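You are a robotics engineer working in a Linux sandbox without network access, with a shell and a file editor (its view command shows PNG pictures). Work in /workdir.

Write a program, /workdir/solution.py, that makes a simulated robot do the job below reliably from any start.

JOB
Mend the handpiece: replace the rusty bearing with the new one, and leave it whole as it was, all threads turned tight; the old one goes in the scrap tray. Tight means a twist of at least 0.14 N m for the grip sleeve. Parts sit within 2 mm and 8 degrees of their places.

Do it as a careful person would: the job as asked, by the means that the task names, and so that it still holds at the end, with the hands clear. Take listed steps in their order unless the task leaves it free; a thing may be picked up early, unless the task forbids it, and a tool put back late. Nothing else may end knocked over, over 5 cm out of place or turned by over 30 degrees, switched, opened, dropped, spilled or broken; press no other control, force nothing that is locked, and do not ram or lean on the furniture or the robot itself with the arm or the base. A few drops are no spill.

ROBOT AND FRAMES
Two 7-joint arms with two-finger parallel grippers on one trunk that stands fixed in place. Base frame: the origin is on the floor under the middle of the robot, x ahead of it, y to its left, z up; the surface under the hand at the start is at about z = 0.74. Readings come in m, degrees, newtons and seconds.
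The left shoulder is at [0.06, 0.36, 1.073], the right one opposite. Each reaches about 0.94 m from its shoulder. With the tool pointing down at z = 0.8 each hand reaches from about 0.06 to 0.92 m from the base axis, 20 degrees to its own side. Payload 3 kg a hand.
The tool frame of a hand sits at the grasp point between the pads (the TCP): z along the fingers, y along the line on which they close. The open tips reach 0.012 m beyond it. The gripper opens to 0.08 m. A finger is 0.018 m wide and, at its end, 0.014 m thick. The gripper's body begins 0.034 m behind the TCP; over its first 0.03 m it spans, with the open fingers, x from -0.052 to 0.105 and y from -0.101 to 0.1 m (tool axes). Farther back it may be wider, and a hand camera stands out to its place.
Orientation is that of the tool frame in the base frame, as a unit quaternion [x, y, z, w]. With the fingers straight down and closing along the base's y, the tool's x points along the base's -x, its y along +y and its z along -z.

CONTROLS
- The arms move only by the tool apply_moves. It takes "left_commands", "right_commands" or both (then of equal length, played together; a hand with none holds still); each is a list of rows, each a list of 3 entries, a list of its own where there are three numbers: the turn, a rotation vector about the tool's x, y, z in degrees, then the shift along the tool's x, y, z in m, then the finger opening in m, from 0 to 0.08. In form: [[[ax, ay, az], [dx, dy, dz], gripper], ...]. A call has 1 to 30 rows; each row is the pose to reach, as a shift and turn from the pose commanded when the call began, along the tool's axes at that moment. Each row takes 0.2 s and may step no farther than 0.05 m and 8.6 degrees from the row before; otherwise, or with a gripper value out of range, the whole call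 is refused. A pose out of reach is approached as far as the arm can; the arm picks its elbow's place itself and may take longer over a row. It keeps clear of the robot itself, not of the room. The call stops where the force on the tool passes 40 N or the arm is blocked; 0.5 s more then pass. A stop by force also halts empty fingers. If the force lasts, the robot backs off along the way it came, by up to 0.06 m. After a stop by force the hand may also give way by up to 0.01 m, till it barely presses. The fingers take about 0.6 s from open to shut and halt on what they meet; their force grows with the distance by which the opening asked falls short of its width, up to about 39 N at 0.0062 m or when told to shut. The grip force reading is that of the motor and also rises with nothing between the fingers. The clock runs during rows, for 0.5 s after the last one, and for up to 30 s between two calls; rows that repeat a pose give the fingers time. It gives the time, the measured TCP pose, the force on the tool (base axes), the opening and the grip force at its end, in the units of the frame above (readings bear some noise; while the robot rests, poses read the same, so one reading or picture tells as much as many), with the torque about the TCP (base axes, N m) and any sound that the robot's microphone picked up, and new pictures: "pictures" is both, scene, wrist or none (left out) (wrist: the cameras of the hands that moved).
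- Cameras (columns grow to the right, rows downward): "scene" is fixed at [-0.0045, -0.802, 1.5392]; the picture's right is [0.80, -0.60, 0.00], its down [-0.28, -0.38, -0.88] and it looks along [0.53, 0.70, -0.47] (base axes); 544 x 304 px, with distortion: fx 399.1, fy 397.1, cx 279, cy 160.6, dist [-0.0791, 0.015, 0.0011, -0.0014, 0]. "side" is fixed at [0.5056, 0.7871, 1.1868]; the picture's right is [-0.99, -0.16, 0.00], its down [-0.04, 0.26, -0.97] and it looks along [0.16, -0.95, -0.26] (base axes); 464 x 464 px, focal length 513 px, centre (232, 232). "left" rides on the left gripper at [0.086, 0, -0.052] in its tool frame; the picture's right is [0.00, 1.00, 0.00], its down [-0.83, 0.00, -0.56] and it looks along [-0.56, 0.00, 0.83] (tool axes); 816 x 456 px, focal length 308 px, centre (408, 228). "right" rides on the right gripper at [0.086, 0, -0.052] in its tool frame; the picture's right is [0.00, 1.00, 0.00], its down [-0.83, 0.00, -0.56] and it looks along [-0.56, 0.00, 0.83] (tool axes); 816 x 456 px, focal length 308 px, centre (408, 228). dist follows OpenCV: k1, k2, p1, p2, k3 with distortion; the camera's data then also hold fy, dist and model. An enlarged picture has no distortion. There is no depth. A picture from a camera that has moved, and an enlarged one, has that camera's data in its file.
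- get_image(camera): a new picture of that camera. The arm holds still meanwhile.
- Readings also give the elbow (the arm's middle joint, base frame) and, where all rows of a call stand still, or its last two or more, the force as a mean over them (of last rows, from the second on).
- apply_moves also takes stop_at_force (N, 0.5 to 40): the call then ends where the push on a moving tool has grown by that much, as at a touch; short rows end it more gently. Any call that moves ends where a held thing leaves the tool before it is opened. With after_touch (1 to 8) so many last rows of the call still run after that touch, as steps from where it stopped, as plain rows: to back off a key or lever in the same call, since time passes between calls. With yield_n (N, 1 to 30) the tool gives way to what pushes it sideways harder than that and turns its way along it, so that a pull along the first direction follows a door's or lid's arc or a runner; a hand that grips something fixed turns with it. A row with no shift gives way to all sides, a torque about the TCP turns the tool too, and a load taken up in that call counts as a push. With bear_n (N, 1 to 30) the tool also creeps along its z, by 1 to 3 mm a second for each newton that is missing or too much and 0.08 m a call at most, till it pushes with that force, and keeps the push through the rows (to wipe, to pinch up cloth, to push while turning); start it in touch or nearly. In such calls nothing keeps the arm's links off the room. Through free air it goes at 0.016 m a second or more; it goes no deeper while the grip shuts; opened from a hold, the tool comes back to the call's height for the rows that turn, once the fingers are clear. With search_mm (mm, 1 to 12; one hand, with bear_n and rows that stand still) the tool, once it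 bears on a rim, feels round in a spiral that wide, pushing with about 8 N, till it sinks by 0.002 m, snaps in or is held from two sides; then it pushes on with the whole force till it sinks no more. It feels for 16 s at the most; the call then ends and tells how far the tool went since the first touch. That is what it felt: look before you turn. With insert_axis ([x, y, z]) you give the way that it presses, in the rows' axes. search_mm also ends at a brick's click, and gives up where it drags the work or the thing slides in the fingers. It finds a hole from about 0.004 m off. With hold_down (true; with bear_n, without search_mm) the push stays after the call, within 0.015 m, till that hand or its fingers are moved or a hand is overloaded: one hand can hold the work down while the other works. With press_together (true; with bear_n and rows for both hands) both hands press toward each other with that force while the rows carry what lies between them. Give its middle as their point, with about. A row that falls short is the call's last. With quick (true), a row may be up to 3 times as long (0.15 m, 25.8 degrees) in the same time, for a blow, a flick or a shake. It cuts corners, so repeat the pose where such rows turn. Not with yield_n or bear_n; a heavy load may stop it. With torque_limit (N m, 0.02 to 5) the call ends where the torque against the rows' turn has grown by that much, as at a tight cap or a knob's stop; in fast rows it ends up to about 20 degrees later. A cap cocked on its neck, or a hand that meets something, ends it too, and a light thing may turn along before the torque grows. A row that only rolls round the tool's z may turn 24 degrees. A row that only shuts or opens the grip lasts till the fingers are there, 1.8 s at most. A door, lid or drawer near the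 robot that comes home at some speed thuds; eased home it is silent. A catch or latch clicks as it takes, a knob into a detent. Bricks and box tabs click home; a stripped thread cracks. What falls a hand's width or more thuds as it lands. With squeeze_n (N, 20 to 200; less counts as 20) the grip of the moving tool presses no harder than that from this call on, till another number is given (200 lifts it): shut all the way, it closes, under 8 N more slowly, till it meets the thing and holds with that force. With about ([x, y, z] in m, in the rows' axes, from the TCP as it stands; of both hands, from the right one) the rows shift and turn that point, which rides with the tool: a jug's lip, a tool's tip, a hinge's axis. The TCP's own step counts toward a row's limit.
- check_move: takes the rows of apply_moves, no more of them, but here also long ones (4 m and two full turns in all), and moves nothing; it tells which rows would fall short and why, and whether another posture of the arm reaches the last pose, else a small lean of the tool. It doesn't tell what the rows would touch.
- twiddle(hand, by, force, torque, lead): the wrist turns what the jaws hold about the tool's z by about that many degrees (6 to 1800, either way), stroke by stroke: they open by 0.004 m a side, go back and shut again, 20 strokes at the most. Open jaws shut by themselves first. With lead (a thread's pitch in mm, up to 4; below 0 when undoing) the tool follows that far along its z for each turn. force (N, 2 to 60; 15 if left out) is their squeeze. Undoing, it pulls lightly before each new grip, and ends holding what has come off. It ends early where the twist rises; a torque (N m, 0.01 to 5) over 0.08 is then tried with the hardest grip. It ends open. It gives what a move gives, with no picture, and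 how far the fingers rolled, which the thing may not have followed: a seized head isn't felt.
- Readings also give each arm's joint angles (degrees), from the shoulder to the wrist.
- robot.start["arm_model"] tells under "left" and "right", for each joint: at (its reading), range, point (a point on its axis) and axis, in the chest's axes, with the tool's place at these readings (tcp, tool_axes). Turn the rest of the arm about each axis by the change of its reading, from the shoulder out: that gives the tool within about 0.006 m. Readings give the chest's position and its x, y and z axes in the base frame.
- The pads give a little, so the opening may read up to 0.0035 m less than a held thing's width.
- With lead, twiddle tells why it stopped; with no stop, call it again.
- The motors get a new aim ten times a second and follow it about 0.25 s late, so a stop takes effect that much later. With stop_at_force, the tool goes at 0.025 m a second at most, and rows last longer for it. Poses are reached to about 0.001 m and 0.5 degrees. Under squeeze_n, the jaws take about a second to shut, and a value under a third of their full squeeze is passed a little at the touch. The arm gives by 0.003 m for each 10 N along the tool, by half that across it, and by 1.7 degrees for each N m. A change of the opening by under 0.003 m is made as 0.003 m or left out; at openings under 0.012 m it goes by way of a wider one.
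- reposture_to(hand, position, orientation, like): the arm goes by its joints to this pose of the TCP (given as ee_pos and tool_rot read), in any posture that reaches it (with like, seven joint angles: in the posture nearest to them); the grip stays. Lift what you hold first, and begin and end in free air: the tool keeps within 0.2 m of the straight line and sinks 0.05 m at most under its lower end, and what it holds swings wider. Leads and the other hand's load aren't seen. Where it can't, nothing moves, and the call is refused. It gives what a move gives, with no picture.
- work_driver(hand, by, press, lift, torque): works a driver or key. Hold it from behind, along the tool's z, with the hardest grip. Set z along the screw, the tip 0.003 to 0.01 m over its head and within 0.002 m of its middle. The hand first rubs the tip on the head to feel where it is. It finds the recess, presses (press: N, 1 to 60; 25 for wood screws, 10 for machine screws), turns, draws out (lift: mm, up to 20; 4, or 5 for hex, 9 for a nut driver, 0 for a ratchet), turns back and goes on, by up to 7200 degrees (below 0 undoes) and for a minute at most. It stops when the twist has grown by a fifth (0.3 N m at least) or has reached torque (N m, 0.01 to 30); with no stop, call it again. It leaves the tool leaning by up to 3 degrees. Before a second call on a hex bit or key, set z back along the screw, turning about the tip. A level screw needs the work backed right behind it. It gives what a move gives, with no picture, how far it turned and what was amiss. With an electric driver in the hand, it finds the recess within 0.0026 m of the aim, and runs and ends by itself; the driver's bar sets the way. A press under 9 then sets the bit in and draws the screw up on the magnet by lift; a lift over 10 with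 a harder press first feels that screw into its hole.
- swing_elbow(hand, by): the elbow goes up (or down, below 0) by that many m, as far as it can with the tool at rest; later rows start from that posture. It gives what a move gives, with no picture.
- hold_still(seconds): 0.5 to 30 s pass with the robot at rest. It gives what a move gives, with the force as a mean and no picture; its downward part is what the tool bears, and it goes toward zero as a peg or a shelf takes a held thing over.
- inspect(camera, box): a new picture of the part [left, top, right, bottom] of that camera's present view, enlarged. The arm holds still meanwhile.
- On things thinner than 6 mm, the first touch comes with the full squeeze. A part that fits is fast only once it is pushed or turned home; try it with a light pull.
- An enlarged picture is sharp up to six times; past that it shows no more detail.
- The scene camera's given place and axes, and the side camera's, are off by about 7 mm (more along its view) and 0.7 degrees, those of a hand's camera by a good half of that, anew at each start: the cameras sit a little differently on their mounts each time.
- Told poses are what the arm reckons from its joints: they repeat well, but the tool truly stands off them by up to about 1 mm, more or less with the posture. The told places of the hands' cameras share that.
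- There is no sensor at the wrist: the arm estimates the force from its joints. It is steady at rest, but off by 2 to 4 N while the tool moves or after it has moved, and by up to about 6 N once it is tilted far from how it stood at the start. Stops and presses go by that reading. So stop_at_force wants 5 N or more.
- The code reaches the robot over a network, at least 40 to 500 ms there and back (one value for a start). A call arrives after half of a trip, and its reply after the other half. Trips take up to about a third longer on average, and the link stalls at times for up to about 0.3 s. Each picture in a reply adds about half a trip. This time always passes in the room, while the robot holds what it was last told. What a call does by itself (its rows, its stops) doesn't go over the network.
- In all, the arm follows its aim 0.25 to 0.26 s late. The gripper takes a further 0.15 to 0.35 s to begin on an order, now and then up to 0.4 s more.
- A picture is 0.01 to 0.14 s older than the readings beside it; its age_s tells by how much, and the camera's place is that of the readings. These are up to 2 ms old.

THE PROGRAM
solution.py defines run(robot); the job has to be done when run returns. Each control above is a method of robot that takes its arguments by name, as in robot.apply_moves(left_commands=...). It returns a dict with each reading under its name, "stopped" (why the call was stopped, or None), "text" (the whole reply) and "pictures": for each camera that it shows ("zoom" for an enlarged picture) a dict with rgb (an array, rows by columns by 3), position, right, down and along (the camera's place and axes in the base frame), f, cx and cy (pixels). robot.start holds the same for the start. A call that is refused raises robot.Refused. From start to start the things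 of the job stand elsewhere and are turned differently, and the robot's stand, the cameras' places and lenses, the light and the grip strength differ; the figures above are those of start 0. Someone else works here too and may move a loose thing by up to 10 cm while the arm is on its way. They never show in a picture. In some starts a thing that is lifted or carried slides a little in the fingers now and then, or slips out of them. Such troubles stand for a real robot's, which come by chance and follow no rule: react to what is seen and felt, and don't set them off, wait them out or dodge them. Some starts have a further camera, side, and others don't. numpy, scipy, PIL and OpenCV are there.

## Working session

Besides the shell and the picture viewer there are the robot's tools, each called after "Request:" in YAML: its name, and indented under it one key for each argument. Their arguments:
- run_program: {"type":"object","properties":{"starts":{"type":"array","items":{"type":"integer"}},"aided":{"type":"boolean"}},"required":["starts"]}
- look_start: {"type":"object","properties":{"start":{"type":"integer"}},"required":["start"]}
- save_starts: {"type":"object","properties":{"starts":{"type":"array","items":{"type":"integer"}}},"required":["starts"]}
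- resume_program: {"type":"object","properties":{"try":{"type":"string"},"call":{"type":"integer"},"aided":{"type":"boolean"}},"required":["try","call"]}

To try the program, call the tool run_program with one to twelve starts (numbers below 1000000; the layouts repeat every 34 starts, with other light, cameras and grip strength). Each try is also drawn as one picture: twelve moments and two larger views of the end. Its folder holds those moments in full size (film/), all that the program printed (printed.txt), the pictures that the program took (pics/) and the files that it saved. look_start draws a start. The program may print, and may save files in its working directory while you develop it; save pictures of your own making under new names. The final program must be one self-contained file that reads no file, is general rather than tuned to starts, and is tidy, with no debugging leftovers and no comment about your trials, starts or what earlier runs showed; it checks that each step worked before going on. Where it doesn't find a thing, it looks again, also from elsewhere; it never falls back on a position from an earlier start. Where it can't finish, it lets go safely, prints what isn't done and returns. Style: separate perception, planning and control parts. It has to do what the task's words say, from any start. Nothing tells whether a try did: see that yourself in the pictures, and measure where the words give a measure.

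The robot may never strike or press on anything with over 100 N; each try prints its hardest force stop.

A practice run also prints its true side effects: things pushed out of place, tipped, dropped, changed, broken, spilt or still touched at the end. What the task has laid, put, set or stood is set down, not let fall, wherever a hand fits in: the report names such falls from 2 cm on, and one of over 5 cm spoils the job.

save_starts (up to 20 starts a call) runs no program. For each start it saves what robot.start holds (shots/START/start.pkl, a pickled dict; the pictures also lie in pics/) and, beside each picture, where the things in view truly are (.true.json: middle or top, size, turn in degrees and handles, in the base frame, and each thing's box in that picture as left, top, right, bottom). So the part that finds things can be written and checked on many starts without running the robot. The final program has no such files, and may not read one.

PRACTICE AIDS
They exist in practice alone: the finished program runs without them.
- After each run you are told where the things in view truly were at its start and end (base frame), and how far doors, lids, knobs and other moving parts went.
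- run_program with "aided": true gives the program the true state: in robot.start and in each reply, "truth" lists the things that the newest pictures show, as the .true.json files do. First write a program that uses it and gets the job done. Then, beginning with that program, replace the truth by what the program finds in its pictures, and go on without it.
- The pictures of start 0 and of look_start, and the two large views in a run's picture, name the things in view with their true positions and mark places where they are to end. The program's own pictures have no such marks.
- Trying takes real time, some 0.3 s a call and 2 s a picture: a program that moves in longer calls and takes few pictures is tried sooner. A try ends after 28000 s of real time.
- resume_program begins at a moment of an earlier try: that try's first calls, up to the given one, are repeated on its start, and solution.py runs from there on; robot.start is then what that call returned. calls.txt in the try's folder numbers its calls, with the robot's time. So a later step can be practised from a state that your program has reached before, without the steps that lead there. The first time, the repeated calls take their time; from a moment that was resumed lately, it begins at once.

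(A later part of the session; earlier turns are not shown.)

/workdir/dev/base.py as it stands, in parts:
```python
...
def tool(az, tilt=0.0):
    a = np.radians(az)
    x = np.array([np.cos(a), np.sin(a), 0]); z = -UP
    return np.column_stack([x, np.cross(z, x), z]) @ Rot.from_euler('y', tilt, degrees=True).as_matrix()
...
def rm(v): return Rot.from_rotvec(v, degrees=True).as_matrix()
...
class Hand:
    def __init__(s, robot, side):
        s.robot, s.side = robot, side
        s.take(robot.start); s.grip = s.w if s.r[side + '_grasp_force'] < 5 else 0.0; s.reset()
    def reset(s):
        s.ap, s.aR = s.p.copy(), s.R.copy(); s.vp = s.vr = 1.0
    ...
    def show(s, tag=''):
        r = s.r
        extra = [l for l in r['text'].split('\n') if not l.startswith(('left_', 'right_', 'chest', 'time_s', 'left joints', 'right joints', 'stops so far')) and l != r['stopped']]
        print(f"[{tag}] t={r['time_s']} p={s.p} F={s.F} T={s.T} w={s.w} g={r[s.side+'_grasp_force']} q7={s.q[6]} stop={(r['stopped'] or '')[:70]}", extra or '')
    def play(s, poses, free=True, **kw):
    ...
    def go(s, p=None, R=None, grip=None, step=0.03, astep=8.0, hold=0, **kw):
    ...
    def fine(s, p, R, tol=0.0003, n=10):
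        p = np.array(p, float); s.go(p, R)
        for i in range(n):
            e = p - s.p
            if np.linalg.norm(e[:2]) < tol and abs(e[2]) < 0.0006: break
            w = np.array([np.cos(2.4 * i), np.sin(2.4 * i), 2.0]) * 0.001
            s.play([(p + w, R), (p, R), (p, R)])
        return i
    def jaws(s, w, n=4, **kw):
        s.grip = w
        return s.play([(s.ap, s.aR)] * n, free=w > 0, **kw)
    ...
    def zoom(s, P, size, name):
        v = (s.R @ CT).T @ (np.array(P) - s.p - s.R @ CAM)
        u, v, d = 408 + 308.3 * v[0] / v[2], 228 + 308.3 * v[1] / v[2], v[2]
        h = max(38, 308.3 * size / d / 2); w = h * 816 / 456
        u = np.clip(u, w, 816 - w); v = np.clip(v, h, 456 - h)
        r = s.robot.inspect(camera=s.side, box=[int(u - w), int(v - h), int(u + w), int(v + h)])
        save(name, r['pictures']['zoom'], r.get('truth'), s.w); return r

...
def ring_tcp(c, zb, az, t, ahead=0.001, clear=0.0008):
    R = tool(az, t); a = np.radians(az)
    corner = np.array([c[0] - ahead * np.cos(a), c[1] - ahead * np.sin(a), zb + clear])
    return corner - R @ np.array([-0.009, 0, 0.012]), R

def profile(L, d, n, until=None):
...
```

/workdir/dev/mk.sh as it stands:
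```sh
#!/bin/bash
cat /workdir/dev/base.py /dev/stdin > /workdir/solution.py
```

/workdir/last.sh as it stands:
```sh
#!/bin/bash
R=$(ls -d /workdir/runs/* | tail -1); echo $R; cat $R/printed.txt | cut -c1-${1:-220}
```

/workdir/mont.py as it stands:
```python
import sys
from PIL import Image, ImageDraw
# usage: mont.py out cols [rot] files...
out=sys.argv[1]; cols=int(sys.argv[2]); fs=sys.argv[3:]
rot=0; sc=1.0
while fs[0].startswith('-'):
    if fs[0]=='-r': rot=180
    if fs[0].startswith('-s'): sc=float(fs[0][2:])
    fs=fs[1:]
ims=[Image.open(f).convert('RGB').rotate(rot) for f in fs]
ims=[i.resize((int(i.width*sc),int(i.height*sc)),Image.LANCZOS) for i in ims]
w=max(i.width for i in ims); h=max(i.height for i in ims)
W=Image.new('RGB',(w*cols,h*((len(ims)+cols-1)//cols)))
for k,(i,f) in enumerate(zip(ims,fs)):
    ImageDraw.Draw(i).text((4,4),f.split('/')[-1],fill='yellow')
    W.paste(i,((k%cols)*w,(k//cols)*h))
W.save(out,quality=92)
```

View /workdir/v/a.jpg

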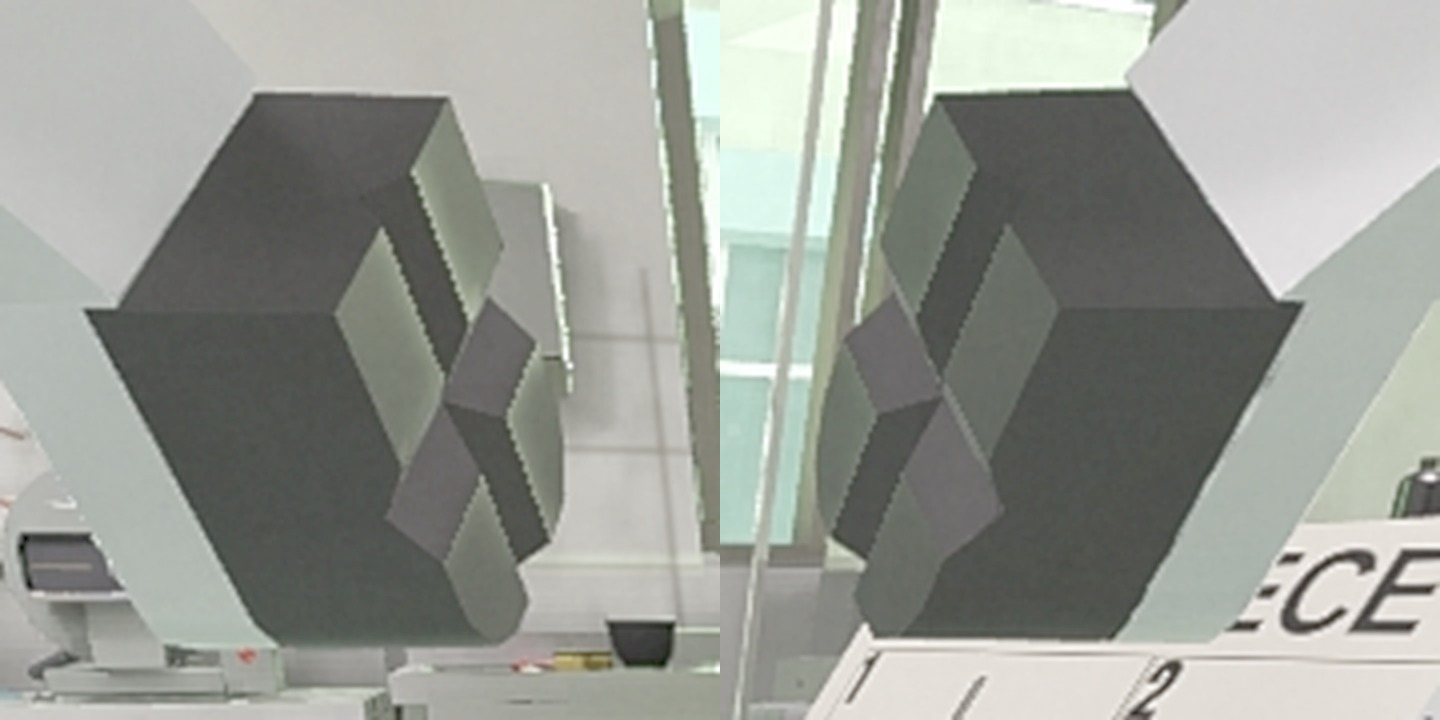

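```bash
cd /workdir && for r in runs/019_*; do echo $r; grep -A2 -E '^\[(red|rusty)' $r/printed.txt | cut -c1-230; done; grep -n . runs/019_start7/calls.txt | sed -n '60,85p' | cut -c1-150
```

```text
runs/019_start0
[red] t=205.4 p=[0.6898 0.0698 0.8661] F=[ 1.5 -2.3 -1. ] T=[0.11 0.39 0.02] w=0.0132 g=38.9 q7=-143.8 stop= 
   866.1:4,-4,-12 867.4:5,-4,-19 877.7:-1,-0,-18 884.3:-2,-0,-18 890.2:-3,-1,-18 903.0:-0,-1,0 0.0131 None
    red bearing [0.69, 0.071, 0.895] yaw -92.0 tilt 2 [0.892, 0.898]
--
[rusty] t=281.5 p=[0.6899 0.07   0.8393] F=[-0.1 -1.1 -1.8] T=[-0.01  0.32  0.01] w=0.015 g=39.3 q7=-137.1 stop= 
   839.6:2,-3,-11 842.6:3,-3,-17 852.0:-2,-1,-17 857.9:-3,-1,-16 864.5:-5,-1,-16 870.3:-4,-0,-16 883.0:2,-2,-0 883.0:-1,-1,-11 883.0:1,-4,-26 883.0:0,-4,-36 883.0:-4,-1,-8 0.0056 stopped in row 2 (left hand): the force on the tool
runs/019_start16
[red] t=210.8 p=[0.6892 0.0699 0.8664] F=[ 0.8 -1.7 -0.2] T=[0.09 0.16 0.1 ] w=0.0133 g=31.8 q7=-143.7 stop= 
   866.4:-0,-2,-12 871.4:-3,-1,-20 877.9:-1,-3,-21 881.7:3,-4,-24 881.7:6,-6,-35 881.8:-2,0,-10 0.0057 stopped in row 2 (left hand): the force on the tool passed its limit at 47 N (the readings are from after the stop); the comman
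runs/019_start20
[red] t=199.5 p=[0.6896 0.0698 0.866 ] F=[ 0.  -0.8 -0.1] T=[-0.21 -0.04  0.28] w=0.0131 g=35.6 q7=-144.1 stop= 
   866.0:3,-2,-11 867.0:5,-4,-18 873.1:-1,-2,-19 879.8:-2,-2,-18 887.3:-0,-3,-19 887.3:4,-6,-30 887.3:3,-2,-8 0.0055 stopped in row 2 (left hand): the force on the tool passed its limit at 42 N (the readings are from after the sto
runs/019_start34
[red] t=207.6 p=[0.6898 0.0699 0.8656] F=[ 0.2 -2.5 -0.4] T=[0.05 0.14 0.07] w=0.0133 g=30.8 q7=-145.0 stop= 
   865.6:3,-3,-11 873.1:0,-1,-15 880.1:-2,-2,-15 886.2:-1,-3,-16 896.2:2,-2,-1 901.9:2,-3,-3 0.0133 None
    red bearing [0.69, 0.07, 0.898] yaw -91.0 tilt 0 [0.895, 0.901]
--
[rusty] t=278.0 p=[0.6897 0.0698 0.8391] F=[ 0.2 -4.5 -0.7] T=[0.17 0.1  0.16] w=0.0151 g=31.1 q7=-136.5 stop= 
   839.2:3,-6,-11 840.0:5,-7,-20 846.4:3,-7,-21 854.2:-1,-5,-20 862.3:-0,-4,-20 872.8:0,-4,-13 872.8:4,-6,-22 872.8:6,-8,-33 872.9:1,-2,-9 0.0058 stopped in row 2 (left hand): the force on the tool passed its limit at 44 N (the re
runs/019_start6
[red] t=194.3 p=[0.6894 0.0696 0.8659] F=[ 0.5 -2.9  1.9] T=[-0.15  0.31  0.12] w=0.0131 g=38.7 q7=-144.6 stop= 
   866.0:3,-4,-8 868.4:4,-5,-14 875.2:-1,-4,-16 882.2:-2,-4,-16 890.3:-2,-3,-14 901.8:2,-1,0 0.0131 None
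    red bearing [0.691, 0.071, 0.897] yaw -92.0 tilt 0 [0.894, 0.9]
--
[rusty] t=264.8 p=[0.6893 0.0698 0.8394] F=[-1.2 -4.8  1.3] T=[ 0.09 -0.07 -0.06] w=0.015 g=37.9 q7=-137.1 stop= 
   839.4:2,-7,-9 839.6:5,-8,-20 846.2:1,-8,-21 856.1:-0,-5,-15 856.2:2,-6,-26 856.2:5,-8,-37 856.3:2,-2,-6 0.0058 stopped in row 2 (left hand): the force on the tool passed its limit at 46 N (the readings are from after the stop);
runs/019_start7grep: runs/019_start7/calls.txt: No such file or directory
```

```bash
cd /workdir && ls runs/019_start16 runs/019_start7; cat runs/019_start7/printed.txt | cut -c1-300; tail -32 runs/019_start16/calls.txt | cut -c1-170; cat runs/019_start16/printed.txt | cut -c1-200
```

```text
runs/019_start16:
calls.txt
film
film.png
pics
printed.txt
solution.py

runs/019_start7:
film
film.png
pics
printed.txt
solution.py
Traceback (most recent call last):
  File "solution.py", line 136, in run
    Rr.go([0.45, -0.4, 1.1])
    ~~~~~^^^^^^^^^^^^^^^^^^^
  File "solution.py", line 55, in go
    r = s.play(poses + [poses[-1]] * hold, **kw)
  File "solution.py", line 34, in play
    r = s.take(s.robot.apply_moves(**{s.side + '_commands': rows}, **kw))
               ~~~~~~~~~~~~~~~~~~~^^^^^^^^^^^^^^^^^^^^^^^^^^^^^^^^^^^^^^
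Refused: 0.0801 is not a number from 0 to 0.08
41 72.0 s apply_moves
42 74.0 s apply_moves
43 76.4 s apply_moves
44 77.6 s apply_moves
45 78.9 s apply_moves
46 81.1 s apply_moves
47 154.6 s twiddle
48 172.0 s twiddle
49 175.6 s apply_moves
50 179.7 s apply_moves
51 182.7 s apply_moves
52 185.5 s apply_moves
53 187.7 s apply_moves
54 189.5 s apply_moves
55 191.6 s apply_moves
56 193.4 s apply_moves
57 195.2 s apply_moves
58 198.2 s apply_moves
59 201.7 s apply_moves
60 202.5 s apply_moves
61 203.7 s apply_moves
62 204.9 s apply_moves
63 206.2 s apply_moves
64 207.4 s apply_moves
65 208.6 s apply_moves
66 210.8 s apply_moves
67 211.8 s apply_moves
68 212.9 s apply_moves
69 213.9 s apply_moves
70 215.0 s apply_moves
71 216.0 s apply_moves
72 216.9 s apply_moves
   916.3:0,-1,-2 917.6:2,-4,-0pop 918.6:1,-2,-1 0.0049 None
cone 
   876.4:1,-3,-3 876.4:2,-2,-6 876.4:2,-1,-9 880.4:-1,0,0pop 881.0:-0,0,-2 882.1:0,-1,-1 0.0216 None
[red] t=210.8 p=[0.6892 0.0699 0.8664] F=[ 0.8 -1.7 -0.2] T=[0.09 0.16 0.1 ] w=0.0133 g=31.8 q7=-143.7 stop= 
   866.4:-0,-2,-12 871.4:-3,-1,-20 877.9:-1,-3,-21 881.7:3,-4,-24 881.7:6,-6,-35 881.8:-2,0,-10 0.0057 stopped in row 2 (left hand): the force on the tool passed its limit at 47 N (the readings are fr
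```

```bash
cd /workdir && sed -i "s/s.take(robot.start); s.grip = s.w if/s.take(robot.start); s.grip = min(s.w, 0.08) if/" dev/base.py && cat >> dev/base.py <<'E'

def tr(L, P, name, tag='t'):
    r = L.zoom(P, 0.03, tag)
    for x in r.get('truth') or []:
        if name in x['name'] and 'centre' in x: return np.array(x['centre']), x['tilt']
    return None, None
Z = lambda z: np.array([0, 0, z])
E
dev/mk.sh <<'E'
def run(robot):
    L = Hand(robot, 'left')
    H = np.array([0.69, 0.07, 0]); AZ = np.degrees(np.arctan2(H[1] - 0.36, H[0] - 0.06))
    R = tool(AZ, 30)
    L.go(H + Z(0.93), R, grip=0.026)
    off = R @ [0.002, 0, -0.002]
    p = H + Z(0.858) + off
    L.go(p + Z(0.06)); L.go(p + Z(0.002), R, step=0.01, stop_at_force=8); L.fine(p, R)
    L.jaws(0.0, 6, squeeze_n=200); L.show('grip')
    print(tr(L, H + Z(0.87), 'red', 'a'))
    L.go(p + Z(0.04), step=0.008, free=False); L.show('pulled')
    c, t = tr(L, H + Z(0.89), 'red', 'b'); print(c, t, c - L.p + off)
    for k, d in enumerate([(0, 0), (0.0006, 0), (0, 0.0006), (0.0012, 0), (0, -0.0012), (-0.0018, 0)]):
        q = H + off + [d[0], d[1], 0.893]
        L.fine(q, R); print('offset', d, (L.p - q) * 1000)
        profile(L, -0.002, 9, lambda L: L.F[2] > 24)
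        print(tr(L, H + Z(0.88), 'red', 'c%d' % k))
        L.go(q + Z(0.003), step=0.008, free=False); L.show('pulled')
        c, t = tr(L, H + Z(0.89), 'red', 'd%d' % k); print(c, t, c - L.p + off)
        if L.w < 0.01: break
E
```

```text
(no output)
```

Request:
resume_program:
  try: "019_start16"
  call: 57
  aided: true

```text
start 16: the program ran to its end; ended at 258 s after 57 calls; force stops 1, the hardest at 44 N; side effects: none; picture: runs/020_start16/film.png
truly, at the start (base frame, m): bearing middle [0.802, 0.06, 0.743], turned 31.0 degrees; grip sleeve middle [0.69, 0.07, 0.842], turned -90.0 degrees; nose cone middle [0.69, 0.07, 0.877], turned -90.0 degrees; grinding bur middle [0.69, 0.07, 0.892], turned -90.0 degrees; scrap tray top [0.727, -0.107, 0.744], turned -97.0 degrees; scrap tray middle [0.727, -0.107, 0.751], turned -97.0 degrees
truly, at the end (base frame, m): bearing middle [0.802, 0.06, 0.743], turned 31.0 degrees; brass spacer middle [0.69, 0.07, 0.839], turned -90.0 degrees; preload spring middle [0.69, 0.07, 0.85], turned -90.0 degrees; red bearing middle [0.69, 0.07, 0.874], turned -91.0 degrees; grip sleeve middle [0.661, 0.3, 0.767], turned 88.0 degrees; nose cone middle [0.58, 0.3, 0.753], turned -91.0 degrees; grinding bur middle [0.771, 0.27, 0.769], turned -95.0 degrees; rusty bearing middle [0.69, 0.07, 0.829], turned -90.0 degrees; scrap tray top [0.727, -0.107, 0.744], turned -97.0 degrees; scrap tray middle [0.727, -0.107, 0.751], turned -97.0 degrees; bur block middle [0.77, 0.27, 0.75], turned -90.0 degrees; leaflet middle [0.961, 0.062, 0.873], turned -83.0 degrees
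[grip] t=207.9 p=[0.6906 0.0695 0.8606] F=[ 0.3 -1.7  0.5] T=[0.07 0.19 0.02] w=0.0133 g=30.5 q7=-144.2 stop= 
(array([0.69 , 0.07 , 0.858]), 0)
[pulled] t=210.0 p=[0.6914 0.0697 0.9066] F=[ 1.  -1.6  1.2] T=[ 0.21  0.24 -0.1 ] w=0.013 g=30.7 q7=-149.7 stop= 
[0.69  0.07  0.896] 3 [-0.0007 -0.     -0.0079]
offset (0, 0) [ 0.235  -0.0939  1.2679]
   897.0:0,-1,11 896.9:-0,-1,14 896.4:-1,-1,17 895.2:-2,1,19 894.6:-2,1,22 892.9:-2,0,22 891.3:-1,0,21 889.1:-2,2,21 887.2:-2,1,21 0.0127 None
(array([0.69 , 0.07 , 0.872]), 4)
[pulled] t=234.0 p=[0.6907 0.0691 0.8873] F=[  6.9  -4.3 -13.7] T=[-0.14  0.22  0.18] w=0.0127 g=31.1 q7=-148.5 stop= 
[0.69  0.07  0.872] 4 [-0.      0.0006 -0.0126]
offset (0.0006, 0) [ 0.135  -0.6939 -1.8321]
   893.9:3,-7,-14 893.9:2,-7,-9 893.9:2,-6,-6 893.9:0,-6,-3 893.9:-0,-5,0 893.9:-0,-4,3 893.9:-2,-3,8 893.9:-2,-3,11 893.9:-3,-2,14 0.0055 None
(array([0.69 , 0.07 , 0.874]), 6)
[pulled] t=258.0 p=[0.6914 0.069  0.8939] F=[  5.4  -8.5 -21.8] T=[-0.15 -0.19  0.01] w=0.0055 g=30.7 q7=-147.5 stop= 
[0.69  0.07  0.874] 6 [-0.0007  0.0007 -0.0172]
```

```bash
cd /workdir && dev/mk.sh <<'E'
def run(robot):
    L = Hand(robot, 'left')
    H = np.array([0.69, 0.07, 0]); AZ = np.degrees(np.arctan2(H[1] - 0.36, H[0] - 0.06))
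    def rep(tag):
        c, t = tr(L, H + Z(0.87), 'red', 'a'); print(tag, 'ring', c, t, 'hand %.1f aim %.1f rel %.1f' % (L.p[2] * 1e3, L.ap[2] * 1e3, (c[2] - L.p[2]) * 1e3), L.F, L.w, L.r['stopped']); return c
    def grab(R, zc, off):
        L.jaws(0.022); L.reset()
        p = H + Z(zc) + off
        L.go(p + Z(0.002), R, step=0.01, astep=4); L.fine(p, R, n=4)
        L.jaws(0.0, 6, squeeze_n=200)
    R = tool(AZ, 30)
    L.go(H + Z(0.93), R, grip=0.026)
    off = R @ [0.002, 0, -0.002]
    zc = 0.858
    for step in (0.0004, 0.001):
        grab(R, zc, off); rep('grip')
        for i in range(2):
            L.go(L.ap + Z(0.011), step=step, free=False); zc = rep('pull %.1f' % (step * 1e3))[2]
        grab(R, zc, off); rep('grip')
        L.go(L.ap - Z(zc - 0.858 + 0.009), step=step * 2, free=False); zc = rep('push')[2]
    L.jaws(0.022); L.go(H + Z(0.9), R)
    R = tool(AZ + 30)
    grab(R, zc, Z(0.002)); rep('vgrip')
    for i, sg in enumerate([1, -1, 1, -1]):
        p0, R0 = L.ap.copy(), L.aR.copy()
        L.play([(p0 + Z(0.005 * k / 6), R0 @ rm([0, 0, -sg * 20 * k])) for k in range(1, 7)], free=False); rep('twist')
E
```

```text
(no output)
```

Request:
resume_program:
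  try: "019_start16"
  call: 57
  aided: true

```text
start 16: the program ran to its end; ended at 289 s after 61 calls; force stops 0; side effects: hp front is still touched; picture: runs/021_start16/film.png
truly, at the start (base frame, m): bearing middle [0.802, 0.06, 0.743], turned 31.0 degrees; grip sleeve middle [0.69, 0.07, 0.842], turned -90.0 degrees; nose cone middle [0.69, 0.07, 0.877], turned -90.0 degrees; grinding bur middle [0.69, 0.07, 0.892], turned -90.0 degrees; scrap tray top [0.727, -0.107, 0.744], turned -97.0 degrees; scrap tray middle [0.727, -0.107, 0.751], turned -97.0 degrees
truly, at the end (base frame, m): bearing middle [0.802, 0.06, 0.743], turned 31.0 degrees; brass spacer middle [0.69, 0.07, 0.839], turned -90.0 degrees; preload spring middle [0.69, 0.07, 0.85], turned -90.0 degrees; red bearing middle [0.69, 0.07, 0.884], turned -106.0 degrees; grip sleeve middle [0.661, 0.3, 0.767], turned 88.0 degrees; nose cone middle [0.58, 0.3, 0.753], turned -91.0 degrees; grinding bur middle [0.771, 0.27, 0.769], turned -95.0 degrees; rusty bearing middle [0.69, 0.07, 0.829], turned -90.0 degrees; scrap tray top [0.727, -0.107, 0.744], turned -97.0 degrees; scrap tray middle [0.727, -0.107, 0.751], turned -97.0 degrees; bur block middle [0.77, 0.27, 0.75], turned -90.0 degrees; leaflet middle [0.961, 0.062, 0.873], turned -83.0 degrees
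grip ring [0.69  0.07  0.858] 0 hand 860.9 aim 860.8 rel -2.9 [ 0.6 -2.5 -0.5] 0.0133 None
pull 0.4 ring [0.69  0.07  0.858] 1 hand 861.2 aim 871.8 rel -3.2 [  5.   -6.8 -18.8] 0.0133 None
pull 0.4 ring [0.69  0.07  0.865] 0 hand 870.6 aim 882.8 rel -5.6 [  2.5  -5.9 -22.1] 0.0133 None
grip ring [0.69  0.07  0.865] 0 hand 869.3 aim 868.0 rel -4.3 [ 0.3 -0.6 -0.6] 0.0133 None
push ring [0.69 0.07 0.86] 0 hand 864.3 aim 852.0 rel -4.3 [-2.   0.3 20.3] 0.0133 None
grip ring [0.69 0.07 0.86] 0 hand 861.4 aim 862.5 rel -1.4 [-0.7 -0.5  0.5] 0.0133 None
pull 1.0 ring [0.69  0.07  0.862] 0 hand 864.5 aim 873.5 rel -2.5 [ -2.7  -2.2 -21.6] 0.0133 None
pull 1.0 ring [0.69  0.07  0.873] 0 hand 876.1 aim 884.5 rel -3.1 [ -2.9  -1.  -20.7] 0.0133 None
grip ring [0.69  0.07  0.873] 1 hand 876.3 aim 876.0 rel -3.3 [ 1.1 -0.6  0. ] 0.0133 None
push ring [0.69  0.07  0.865] 2 hand 864.6 aim 852.0 rel 0.4 [-2.   1.  20.7] 0.0135 None
vgrip ring [0.69  0.07  0.865] 1 hand 867.1 aim 867.0 rel -2.1 [ 1.3 -3.2 -0.8] 0.014 None
twist ring [0.69  0.07  0.867] 1 hand 868.5 aim 872.0 rel -1.5 [  1.9  -2.3 -10.4] 0.0133 None
twist ring [0.69  0.07  0.871] 1 hand 873.2 aim 877.0 rel -2.2 [  1.   -1.  -11.6] 0.0133 None
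twist ring [0.69  0.07  0.876] 1 hand 878.0 aim 882.0 rel -2.0 [ -1.   -1.3 -11.6] 0.0133 None
twist ring [0.69  0.07  0.884] 1 hand 885.3 aim 887.0 rel -1.3 [ 2.2 -1.5  0.4] 0.0133 None
```

```bash
cd /workdir && cat >> dev/base.py <<'E'

def wring(L, P, R, z1, per=0.005, amp=60, until=None, log=None):
    """vertical-axis twisting strokes about the axis through P while the aim moves to height z1"""
    tilted = abs(R[2, 2]) < 0.99
    n = int(np.ceil(2 * amp / (8 if tilted else 20)))
    p0 = np.array([P[0], P[1], 0.0]); arm = P[2]
    a = 0.0; z = L.ap[2]; sg = 1; first = True
    while abs(z1 - z) > 1e-5:
        poses = []
        for k in range(max(1, 30 // n)):
            dz = np.clip(z1 - z, -per, per)
            if abs(dz) < 1e-5: break
            for i in range(1, n + 1):
                Q = rm([0, 0, a + (sg * amp - a) * i / n])
                poses.append((p0 + Q @ arm + Z(z + dz * i / n), Q @ R))
            a = sg * amp; z += dz; sg = -sg
            if k >= 1: break
        L.play(poses, free=False)
        if log is not None: log.append('%.1f/%.1f:%.0f,%.0f,%.0f' % (L.p[2] * 1e3, z * 1e3, *L.F))
        if L.r['stopped'] or (until and until(L)): break
    m = int(np.ceil(abs(a) / (8 if tilted else 20)))
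    if m and not L.r['stopped']:
        L.play([(p0 + rm([0, 0, a * (1 - i / m)]) @ arm + Z(z), rm([0, 0, a * (1 - i / m)]) @ R) for i in range(1, m + 1)], free=False)
    if log is not None: log.append('end %.1f:%.0f,%.0f,%.0f w %.4f %s' % (L.p[2] * 1e3, *L.F, L.w, L.r['stopped'] or ''))
E
dev/mk.sh <<'E'
def run(robot):
    L = Hand(robot, 'left')
    H = np.array([0.69, 0.07, 0]); AZ = np.degrees(np.arctan2(H[1] - 0.36, H[0] - 0.06))
    def rep(tag):
        c, t = tr(L, H + Z(0.885), 'red', 'a'); print(tag, 'ring', c, t, 'hand %.1f aim %.1f rel %.1f' % (L.p[2] * 1e3, L.ap[2] * 1e3, (c[2] - L.p[2]) * 1e3), L.F, L.w, L.r['stopped']); return c
    R = tool(AZ + 20)
    L.go(H + Z(0.93), R, grip=0.026)
    L.go(H + Z(0.867), step=0.01); L.fine(H + Z(0.865), R); L.jaws(0, 6, squeeze_n=200); rep('grip')
    P0 = L.p.copy(); print(P0)
    log = []; wring(L, (P0[0], P0[1], Z(0)), R, 0.90, log=log); print(log); rep('off')
    for d in [(0, 0), (0.0006, 0), (0, 0.0006), (0.001, 0), (0, -0.001), (-0.0015, 0), (0, 0.0015)]:
        dd = R @ [d[0], d[1], 0]
        q = P0 * [1, 1, 0] + dd + Z(0.899)
        L.fine(q, R, tol=0.0002); print('offset', d, R.T @ (L.p - P0 * [1, 1, 0]) * 1000)
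        L.go(q - Z(0.012), step=0.001, stop_at_force=5); print('  touch', L.p * 1000, L.F); L.ap[:2] = L.p[:2]
        log = []; wring(L, (L.ap[0], L.ap[1], Z(0)), R, L.ap[2] - 0.012, per=0.002, amp=40, log=log, until=lambda L: L.F[2] > 18); print('  ', log)
        c = rep('  in')
        log = []; wring(L, (L.ap[0], L.ap[1], Z(0)), R, 0.90, log=log); rep('  out')
        if L.w < 0.01: break
E
```

```text
(no output)
```

Request:
resume_program:
  try: "019_start16"
  call: 57
  aided: true

```text
start 16: the program ran to its end; ended at 402 s after 130 calls; force stops 0; side effects: hp front is still touched; picture: runs/022_start16/film.png
truly, at the start (base frame, m): bearing middle [0.802, 0.06, 0.743], turned 31.0 degrees; grip sleeve middle [0.69, 0.07, 0.842], turned -90.0 degrees; nose cone middle [0.69, 0.07, 0.877], turned -90.0 degrees; grinding bur middle [0.69, 0.07, 0.892], turned -90.0 degrees; scrap tray top [0.727, -0.107, 0.744], turned -97.0 degrees; scrap tray middle [0.727, -0.107, 0.751], turned -97.0 degrees
truly, at the end (base frame, m): bearing middle [0.802, 0.06, 0.743], turned 31.0 degrees; brass spacer middle [0.69, 0.07, 0.839], turned -90.0 degrees; preload spring middle [0.69, 0.07, 0.85], turned -90.0 degrees; red bearing middle [0.69, 0.069, 0.89], turned -73.0 degrees; grip sleeve middle [0.661, 0.3, 0.767], turned 88.0 degrees; nose cone middle [0.58, 0.3, 0.753], turned -91.0 degrees; grinding bur middle [0.771, 0.27, 0.769], turned -95.0 degrees; rusty bearing middle [0.69, 0.07, 0.829], turned -90.0 degrees; scrap tray top [0.727, -0.107, 0.744], turned -97.0 degrees; scrap tray middle [0.727, -0.107, 0.751], turned -97.0 degrees; bur block middle [0.77, 0.27, 0.75], turned -90.0 degrees; leaflet middle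 [0.961, 0.062, 0.873], turned -83.0 degrees
883.4/879.6:-3,-0,7', 'end 882.4:-1,0,6 w 0.0133 ']
  in ring [0.69  0.07  0.874] 0 hand 882.4 aim 879.6 rel -8.4 [-1.3  0.2  6.3] 0.0133 None
  out ring [0.69  0.071 0.89 ] 0 hand 900.0 aim 900.0 rel -10.0 [-0.5 -0.8  0.7] 0.013 None
offset (0.0006, 0) [   0.598    -0.0493 -898.6   ]
  touch [690.1  69.5 892.6] [ 1.6 -1.1 -0.2]
   ['891.0/888.6:-1,-0,4', '888.0/884.6:-2,0,6', '884.4/880.6:-3,-1,6', 'end 883.5:-2,0,6 w 0.0130 ']
  in ring [0.69  0.07  0.874] 0 hand 883.5 aim 880.6 rel -9.5 [-1.9  0.2  6.3] 0.013 None
  out ring [0.691 0.07  0.89 ] 0 hand 899.7 aim 900.0 rel -9.7 [-0.3  0.3 -1.3] 0.013 None
offset (0, 0.0006) [  -0.0585    0.5065 -898.6   ]
  touch [690.1  69.5 892.8] [ 0.8 -1.  -0.8]
   ['890.8/888.8:-0,1,4', '888.0/884.8:-1,2,7', '884.7/880.8:-2,1,8', 'end 883.5:-1,2,6 w 0.0130 ']
  in ring [0.69  0.07  0.874] 0 hand 883.5 aim 880.8 rel -9.5 [-0.7  1.7  5.7] 0.013 None
  out ring [0.69  0.069 0.89 ] 0 hand 899.5 aim 900.0 rel -9.5 [ 0.8 -0.6  1. ] 0.013 None
offset (0.001, 0) [   1.1292    0.3082 -899.4   ]
  touch [690.9  69.9 894.5] [0.1 0.7 0.1]
   ['892.0/890.5:1,-0,2', '889.6/886.5:-2,1,6', '886.2/882.5:-5,2,8', 'end 885.2:-1,1,6 w 0.0130 ']
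  in ring [0.69  0.07  0.876] 0 hand 885.2 aim 882.5 rel -9.2 [-0.7  1.4  5.9] 0.013 None
  out ring [0.691 0.07  0.89 ] 0 hand 900.0 aim 900.0 rel -10.0 [ 0.1 -0.6  0.1] 0.013 None
offset (0, -0.001) [   0.0174   -1.0048 -898.9   ]
  touch [689.8  69.9 892.5] [ 1.3 -1.9  0.4]
   ['891.1/888.5:-1,-2,4', '888.6/884.5:1,-3,6', '885.1/880.5:-1,-1,8', 'end 884.1:1,-2,4 w 0.0130 ']
  in ring [0.69  0.07  0.874] 0 hand 884.1 aim 880.5 rel -10.1 [ 1.3 -2.3  4.4] 0.013 None
  out ring [0.69  0.071 0.89 ] 0 hand 900.4 aim 900.0 rel -10.4 [ 0.  -0.4 -1.2] 0.013 None
offset (-0.0015, 0) [  -1.5031    0.0237 -898.7   ]
  touch [688.7  69.9 894.9] [ 1.3  0.4 -0.6]
   ['892.5/890.9:3,-0,2', '890.0/886.9:3,0,5', '886.7/882.9:4,-0,7', 'end 885.7:2,-1,4 w 0.0130 ']
  in ring [0.69  0.07  0.876] 0 hand 885.7 aim 882.9 rel -9.7 [ 2.5 -0.7  3.8] 0.013 None
  out ring [0.689 0.069 0.89 ] 1 hand 899.4 aim 900.0 rel -9.4 [ 1.1 -0.4 -0.8] 0.013 None
offset (0, 0.0015) [  -0.076     1.5114 -898.8   ]
  touch [689.8  69.6 893. ] [ 1.3 -0.8 -0.2]
   ['891.0/889.0:-3,3,5', '888.1/885.0:-2,6,6', '884.7/881.0:-4,6,8', 'end 883.6:-4,5,7 w 0.0130 ']
  in ring [0.69  0.07  0.874] 0 hand 883.6 aim 881.0 rel -9.6 [-4.   4.7  7.2] 0.013 None
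  out ring [0.69  0.069 0.89 ] 0 hand 899.9 aim 900.0 rel -9.9 [ 0.7 -0.7 -0.9] 0.013 None
```

```bash
cd /workdir && python3 - <<'E'
import json,numpy as np
for i in range(34):
    T=json.load(open(f'shots/{i}/pics/000_scene.true.json'))
    T=T if isinstance(T,list) else T.get('things',T)
    d={}
    for c in ['scene','left','right','side']:
        try:
            T=json.load(open(f'shots/{i}/pics/000_{c}.true.json'))
        except: continue
        T=T if isinstance(T,list) else T.get('things',T)
        for t in T:
            if 'centre' in t: d[t['name']]=t['centre'][:2]
    H=np.array(d['grip sleeve']); s=np.array([0.06,0.36 if H[1]>-0.03 else -0.36])
    f=lambda n:'%s %s %.2f'%(n[:5],d.get(n),np.linalg.norm(np.array(d[n])-s)) if n in d else ''
    print(i,'|'.join(f(n) for n in ['grip sleeve','bearing','scrap tray','leaflet']))
E
dev/mk.sh <<'E'
def run(robot):
    L = Hand(robot, 'left')
    H = np.array([0.69, 0.07, 0]); AZ = np.degrees(np.arctan2(H[1] - 0.36, H[0] - 0.06))
    def rep(tag, name, P=None):
        c, t = tr(L, L.p - Z(0.01) if P is None else P, name, tag); print(tag, c, t, 'hand', L.p, L.F, L.w, L.r['stopped']); return c
    R = tool(AZ + 20); A0 = Z(0)
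    def down(z, f=6, step=0.002):
        L.go([L.ap[0], L.ap[1], z], step=step, stop_at_force=f)
    def park(Q, zt, w):
        L.go([L.ap[0], L.ap[1], 0.92]); L.go(Q + Z(0.92), R); L.go(Q + Z(zt + 0.008)); down(zt - 0.005); L.show('park'); L.jaws(w); L.go(Q + Z(0.92))
    def pick(Q, z, w):
        L.go(Q + Z(0.92), R, grip=w); L.go(Q + Z(z + 0.003), step=0.015); L.fine(Q + Z(z), R, n=3); L.jaws(0, 6, squeeze_n=200)
    S = {'red': H + [-0.1, 0.12, 0], 'spring': H + [-0.11, 0.07, 0], 'spacer': H + [-0.12, 0.02, 0]}
    pick(H, 0.8675, 0.026); log = []; wring(L, (L.ap[0], L.ap[1], A0), R, 0.905, log=log); print(log); rep('red_held', 'red'); park(S['red'], 0.7525, 0.026)
    pick(H, 0.858, 0.022); L.go(H + Z(0.91), step=0.01); rep('spring_held', 'spring'); park(S['spring'], 0.753, 0.022)
    pick(H, 0.8495, 0.022); L.go(H + Z(0.91), step=0.01); rep('spacer_held', 'spacer'); park(S['spacer'], 0.7565, 0.022)
    p, RT = ring_tcp(H, 0.826, AZ, 30, clear=-0.002, ahead=0.001)
    L.go([p[0], p[1], 0.92], RT, grip=0.026); L.go(p + Z(0.002), step=0.01, stop_at_force=8); L.fine(p, RT, n=3); L.jaws(0, 6); rep('rusty_grip', 'rusty')
    log = []; wring(L, (H[0], H[1], (L.ap - H) * [1, 1, 0]), RT, L.ap[2] + 0.022, per=0.002, amp=24, log=log); print(log); c = rep('rusty_up', 'rusty')
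    L.jaws(0.026); L.reset(); L.go(L.ap + Z(0.06))
    pick(H, c[2] + 0.008, 0.028); log = []; wring(L, (L.ap[0], L.ap[1], A0), R, 0.905, log=log); print(log); rep('rusty_held', 'rusty')
    park(np.array([0.727, -0.107, 0]) * 0 + H + [-0.13, -0.04, 0], 0.7525, 0.026)
    pick(np.array([0.802, 0.06, 0]), 0.7535, 0.03); L.go(L.ap + Z(0.17)); L.fine(H + Z(0.9), R); rep('new_held', 'bearing')
    log = []; wring(L, (H[0], H[1], A0), R, 0.882, per=0.002, amp=40, log=log); wring(L, (H[0], H[1], A0), R, 0.846, per=0.005, log=log); print(log)
    L.jaws(0.026); L.reset(); L.go(H + Z(0.9)); rep('new_on', 'bearing', H + Z(0.84))
    p, RT = ring_tcp(H, 0.833, AZ, 30, clear=0, ahead=0.0)
    L.go(p + Z(0.07), RT, grip=0.009); L.go(p + Z(0.016), step=0.01, stop_at_force=8); L.show('above')
    profile(L, -0.003, 14, lambda L: L.F[2] > 30); L.go(p + Z(0.07)); rep('new_seated', 'bearing', H + Z(0.84))
    for name, zp, zs, w in [('spacer', 0.7565, 0.8495, 0.022), ('spring', 0.7535, 0.8585, 0.022)]:
        pick(S[name], zp, w); L.go(L.ap + Z(0.17)); L.fine(H + Z(0.905) + R @ [0.0012, 0.0012, 0], R); rep(name + '_over', name)
        profile(L, -0.003, 7, lambda L: L.F[2] > 10); L.go(H + Z(zs + 0.002), step=0.005, stop_at_force=6); L.show('down'); L.jaws(w); L.go(H + Z(0.92)); rep(name + '_on', name, H + Z(0.85))
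    pick(S['red'], 0.7535, 0.026); L.go(L.ap + Z(0.17)); L.fine(H + Z(0.9) + R @ [0.002, 0, 0], R); rep('red_over', 'red')
    log = []; wring(L, (L.ap[0], L.ap[1], A0), R, 0.882, per=0.002, amp=40, log=log, until=lambda L: L.F[2] > 15); wring(L, (H[0], H[1], A0), R, 0.858, per=0.003, log=log, until=lambda L: L.F[2] > 15); print(log)
    L.jaws(0.026); L.reset(); L.go(H + Z(0.92)); rep('red_on', 'red', H + Z(0.86))
E
```

```text
0 grip  [0.69, 0.07] 0.69|beari [0.598, -0.032] 0.67|scrap [0.715, -0.128] 0.82|
1 grip  [0.66, -0.07] 0.67|beari [0.572, -0.107] 0.57|scrap [0.667, 0.11] 0.77|
2 grip  [0.74, 0.12] 0.72|beari [0.689, -0.001] 0.73||
3 grip  [0.74, 0.17] 0.71|beari [0.596, 0.231] 0.55|scrap [0.75, -0.08] 0.82|
4 grip  [0.79, 0.07] 0.79|beari [0.803, -0.056] 0.85||
5 grip  [0.79, 0.12] 0.77|beari [0.785, 0.2] 0.74|scrap [0.826, -0.022] 0.86|
6 grip  [0.69, 0.07] 0.69|beari [0.67, -0.036] 0.73||
7 grip  [0.69, 0.17] 0.66|beari [0.781, 0.009] 0.80|scrap [0.653, -0.048] 0.72|
8 grip  [0.79, 0.17] 0.75|beari [0.88, 0.079] 0.87|scrap [0.651, 0.085] 0.65|
9 grip  [0.74, 0.07] 0.74|beari [0.629, 0.035] 0.66||
10 grip  [0.74, 0.07] 0.74|beari [0.743, -0.027] 0.79||
11 grip  [0.74, 0.07] 0.74|beari [0.651, -0.051] 0.72|scrap [0.718, -0.133] 0.82|
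12 grip  [0.74, 0.02] 0.76|beari [0.658, 0.113] 0.65|scrap [0.63, -0.021] 0.69|
13 grip  [0.74, 0.07] 0.74|beari [0.758, -0.093] 0.83||
14 grip  [0.74, 0.17] 0.71|beari [0.688, 0.052] 0.70||
15 grip  [0.79, 0.22] 0.74|beari [0.701, 0.123] 0.68||
16 grip  [0.69, 0.07] 0.69|beari [0.802, 0.06] 0.80|scrap [0.727, -0.107] 0.81|
17 grip  [0.74, 0.07] 0.74|beari [0.682, 0.157] 0.65||
18 grip  [0.74, 0.12] 0.72|beari [0.664, 0.112] 0.65|scrap [0.67, -0.112] 0.77|
19 grip  [0.74, 0.22] 0.69|beari [0.632, 0.098] 0.63||
20 grip  [0.69, 0.07] 0.69|beari [0.724, 0.17] 0.69|scrap [0.58, -0.105] 0.70|
21 grip  [0.79, 0.17] 0.75|beari [0.666, 0.227] 0.62|scrap [0.764, -0.057] 0.82|
22 grip  [0.79, 0.17] 0.75|beari [0.833, 0.068] 0.83||
23 grip  [0.69, 0.07] 0.69|beari [0.752, -0.093] 0.83||
24 grip  [0.69, 0.12] 0.67|beari [0.77, 0.024] 0.79|scrap [0.613, -0.106] 0.72|
25 grip  [0.74, 0.07] 0.74|beari [0.671, -0.08] 0.75|scrap [0.671, -0.161] 0.80|
26 grip  [0.79, 0.17] 0.75|beari [0.83, 0.075] 0.82||
27 grip  [0.74, 0.22] 0.69|beari [0.635, 0.261] 0.58||
28 grip  [0.66, -0.07] 0.67|beari [0.582, -0.002] 0.63||leafl [0.381, 0.015] 0.49
29 grip  [0.74, 0.12] 0.72|beari [0.787, 0.228] 0.74|scrap [0.741, -0.092] 0.82|
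30 grip  [0.74, 0.22] 0.69|beari [0.673, 0.102] 0.67|scrap [0.747, 0.0] 0.78|
31 grip  [0.74, 0.17] 0.71|beari [0.713, -0.004] 0.75|scrap [0.75, -0.08] 0.82|
32 grip  [0.74, 0.22] 0.69|beari [0.655, 0.232] 0.61|scrap [0.688, -0.009] 0.73|
33 grip  [0.74, 0.22] 0.69|beari [0.763, 0.034] 0.77||
```

Request:
resume_program:
  try: "019_start16"
  call: 57
  aided: true

```text
start 16: the program crashed; ended at 514 s after 203 calls; force stops 0; side effects: hp front is still touched; picture: runs/023_start16/film.png
truly, at the start (base frame, m): bearing middle [0.802, 0.06, 0.743], turned 31.0 degrees; grip sleeve middle [0.69, 0.07, 0.842], turned -90.0 degrees; nose cone middle [0.69, 0.07, 0.877], turned -90.0 degrees; grinding bur middle [0.69, 0.07, 0.892], turned -90.0 degrees; scrap tray top [0.727, -0.107, 0.744], turned -97.0 degrees; scrap tray middle [0.727, -0.107, 0.751], turned -97.0 degrees
truly, at the end (base frame, m): bearing middle [0.69, 0.07, 0.83], turned 17.0 degrees; brass spacer middle [0.69, 0.07, 0.839], turned -94.0 degrees; preload spring middle [0.69, 0.07, 0.85], turned -89.0 degrees; red bearing middle [0.694, 0.07, 0.884], turned -73.0 degrees; grip sleeve middle [0.661, 0.3, 0.767], turned 88.0 degrees; nose cone middle [0.58, 0.3, 0.753], turned -91.0 degrees; grinding bur middle [0.771, 0.27, 0.769], turned -95.0 degrees; rusty bearing middle [0.56, 0.03, 0.743], turned -75.0 degrees; scrap tray top [0.727, -0.107, 0.744], turned -97.0 degrees; scrap tray middle [0.727, -0.107, 0.751], turned -97.0 degrees; bur block middle [0.77, 0.27, 0.75], turned -90.0 degrees; leaflet middle [0.963, 0.062, 0.873], turned -83.0 degrees
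 w=0.0097 g=0.1 q7=-156.4 stop= 
   860.3:1,0,-1 857.4:0,-0,0 856.1:0,-0,3 855.9:-1,1,7 855.8:-2,2,12 855.3:-4,2,17 852.2:-0,-2,15 850.2:0,-0,17 847.8:2,0,18 847.7:-0,2,23 847.7:-2,2,28 847.6:-3,4,33 0.0096 None
new_seated [0.69 0.07 0.83] 3 hand [0.6915 0.0695 0.9171] [ 0.2  0.  -0.2] 0.0097 None
spacer_over [0.691 0.069 0.894] 0 hand [0.6909 0.0689 0.905 ] [ 1.1  0.  -1.3] 0.0111 None
   901.8:0,0,-0 898.8:1,-1,-1 895.3:0,-0,-0 893.4:-3,2,1 890.9:-3,3,1 888.3:-3,3,0 884.7:-3,2,0 0.0111 None
[down] t=450.5 p=[0.6909 0.0693 0.8845] F=[ 0.9 -0.4 -0.2] T=[-0.14  0.27  0.14] w=0.0111 g=31.3 q7=-152.7 stop=stopped in row 2 (left hand): the force on the tool changed by as much 
spacer_on [0.69  0.07  0.839] 3 hand [0.6899 0.0701 0.9194] [ 0.1 -1.4 -0.5] 0.022 None
spring_over [0.691 0.069 0.896] 0 hand [0.6909 0.0688 0.9046] [ 1.1 -1.  -1.8] 0.0111 None
   901.8:1,0,-0 898.8:0,-0,-1 896.2:0,-1,-0 894.3:-2,2,2 890.0:-2,3,1 887.4:-2,2,1 884.4:-3,2,-0 0.0111 None
[down] t=482.1 p=[0.6903 0.0696 0.8604] F=[-1.4 -1.4  0.9] T=[-0.07  0.34  0.22] w=0.0111 g=30.7 q7=-152.0 stop= 
spring_on [0.69 0.07 0.85] 3 hand [0.69   0.0703 0.92  ] [ 0.7  0.2 -1.1] 0.022 None
red_over [0.692 0.07  0.889] 0 hand [0.6922 0.07   0.9   ] [ 1.7 -0.8 -1.1] 0.013 None
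Traceback (most recent call last):
  File "solution.py", line 168, in run
    log = []; wring(L, (L.ap[0], L.ap[1], A0), R, 0.882, per=0.002, amp=40, log=log, until=lambda L: L.F[2] > 15); wring(L, (H[0], H[1], A0), R, 0.858, per=0.003, log=log, until=lambda L: L.F[2] > 15); print(log)
                                                                                                                   ~~~~~^^^^^^^^^^^^^^^^^^^^^^^^^^^^^^^^^^^^^^^^^^^^^^^^^^^^^^^^^^^^^^^^^^^^^^^^^^^^^^^^
  File "solution.py", line 129, in wring
    L.play(poses, free=False)
    ~~~~~~^^^^^^^^^^^^^^^^^^^
  File "solution.py", line 34, in play
    r = s.take(s.robot.apply_moves(**{s.side + '_commands': rows}, **kw))
               ~~~~~~~~~~~~~~~~~~~^^^^^^^^^^^^^^^^^^^^^^^^^^^^^^^^^^^^^^
Refused: row 1 steps farther than a row can; nothing moved
```

```bash
cd /workdir && ./last.sh 420 | head -24
```

```text
/workdir/runs/023_start16
['873.7/877.6:-3,-0,-11', '883.8/887.6:0,-1,-12', '896.1/897.6:2,-0,1', '904.3/905.0:1,-0,-1', 'end 904.9:0,-0,-0 w 0.0129 ']
red_held [0.69  0.07  0.892] 0 hand [0.6897 0.0699 0.9049] [ 0.  -0.1 -0.4] 0.0129 None
[park] t=226.2 p=[0.5899 0.1903 0.756 ] F=[ 1.2 -1.3 -0.4] T=[0.11 0.13 0.13] w=0.0129 g=31.6 q7=-144.2 stop=stopped in row 5 (left hand): the force on the tool changed by as much 
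spring_held [0.69  0.07  0.902] 0 hand [0.6901 0.0703 0.91  ] [-0.1 -1.  -1.3] 0.0111 None
[park] t=248.4 p=[0.5804 0.1396 0.7529] F=[ 0.4 -1.4  0.1] T=[0.08 0.11 0.22] w=0.0111 g=30.9 q7=-137.6 stop=stopped in row 7 (left hand): the force on the tool changed by as much 
spacer_held [0.69  0.07  0.899] 0 hand [0.6897 0.0699 0.9098] [ 1.  -1.3 -0.8] 0.0111 None
[park] t=269.3 p=[0.5697 0.0895 0.7569] F=[1.4 0.1 0.2] T=[-0.15  0.24  0.07] w=0.0111 g=30.9 q7=-132.3 stop=stopped in row 7 (left hand): the force on the tool changed by as much 
rusty_grip [0.69 0.07 0.83] 0 hand [0.6907 0.0695 0.8388] [-0.1 -0.3 -0.1] 0.0151 None
['839.4/842.9:-2,-3,-3', '842.7/846.9:-1,-2,-12', '846.9/850.9:-3,-1,-11', '851.0/854.9:-2,-3,-12', '855.0/858.9:-3,-2,-12', '856.7/860.9:-3,-1,-16', 'end 858.2:-4,-0,-12 w 0.0150 ']
rusty_up [0.69  0.07  0.849] 0 hand [0.6909 0.0694 0.8582] [ -3.8  -0.1 -11.8] 0.015 None
['862.9/867.0:1,-2,-13', '873.9/877.0:1,-1,-13', '883.8/887.0:-0,-2,-12', '897.7/897.0:0,-0,-0', '905.9/905.0:1,-1,-1', 'end 905.5:0,-1,-0 w 0.0152 ']
rusty_held [0.691 0.07  0.897] 0 hand [0.6908 0.07   0.9055] [ 0.5 -1.3 -0.3] 0.0152 None
[park] t=340.4 p=[0.5601 0.0301 0.7522] F=[ 1.  -0.5 -0.3] T=[-0.16  0.18  0.26] w=0.0152 g=30.8 q7=-128.3 stop=stopped in row 7 (left hand): the force on the tool changed by as much 
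new_held [0.692 0.07  0.889] 0 hand [0.6902 0.07   0.8996] [ 0.7 -0.7 -0.5] 0.0156 None
['896.3/895.9:-0,0,-2', '892.7/891.9:-4,2,4', '890.1/887.9:-3,2,5', '887.1/883.9:-4,2,6', '884.8/882.0:-2,-1,5', 'end 884.0:-5,1,5 w 0.0150 ', '877.0/872.0:-3,1,11', '866.6/862.0:-4,1,10', '856.4/852.0:-3,2,10', '848.3/846.0:-3,3,6', 'end 847.6:0,0,4 w 0.0150 ']
new_on [0.69  0.07  0.838] 4 hand [0.6904 0.07   0.8988] [ 0.9 -0.4 -2.4] 0.0259 None
[above] t=405.7 p=[0.6918 0.0689 0.8634] F=[ 0.6 -1.2 -0.5] T=[0.15 0.15 0.11] w=0.0097 g=0.1 q7=-156.4 stop= 
   860.3:1,0,-1 857.4:0,-0,0 856.1:0,-0,3 855.9:-1,1,7 855.8:-2,2,12 855.3:-4,2,17 852.2:-0,-2,15 850.2:0,-0,17 847.8:2,0,18 847.7:-0,2,23 847.7:-2,2,28 847.6:-3,4,33 0.0096 None
new_seated [0.69 0.07 0.83] 3 hand [0.6915 0.0695 0.9171] [ 0.2  0.  -0.2] 0.0097 None
spacer_over [0.691 0.069 0.894] 0 hand [0.6909 0.0689 0.905 ] [ 1.1  0.  -1.3] 0.0111 None
   901.8:0,0,-0 898.8:1,-1,-1 895.3:0,-0,-0 893.4:-3,2,1 890.9:-3,3,1 888.3:-3,3,0 884.7:-3,2,0 0.0111 None
[down] t=450.5 p=[0.6909 0.0693 0.8845] F=[ 0.9 -0.4 -0.2] T=[-0.14  0.27  0.14] w=0.0111 g=31.3 q7=-152.7 stop=stopped in row 2 (left hand): the force on the tool changed by as much 
spacer_on [0.69  0.07  0.839] 3 hand [0.6899 0.0701 0.9194] [ 0.1 -1.4 -0.5] 0.022 None
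```

```bash
cd /workdir && head -3 runs/023_start16/calls.txt; grep inspect runs/023_start16/calls.txt | tail -4; python3 mont.py v/a.jpg 3 -r -s0.66 runs/023_start16/{red_held,spring_held,spacer_held,rusty_grip,rusty_up,rusty_held,new_held,new_on,new_seated,spacer_over,spring_on,red_over}.png
```

```text
1 2.8 s apply_moves
2 5.8 s apply_moves
3 9.6 s apply_moves
216 453.3 s inspect
230 473.1 s inspect
241 484.9 s inspect
254 504.0 s inspect
```

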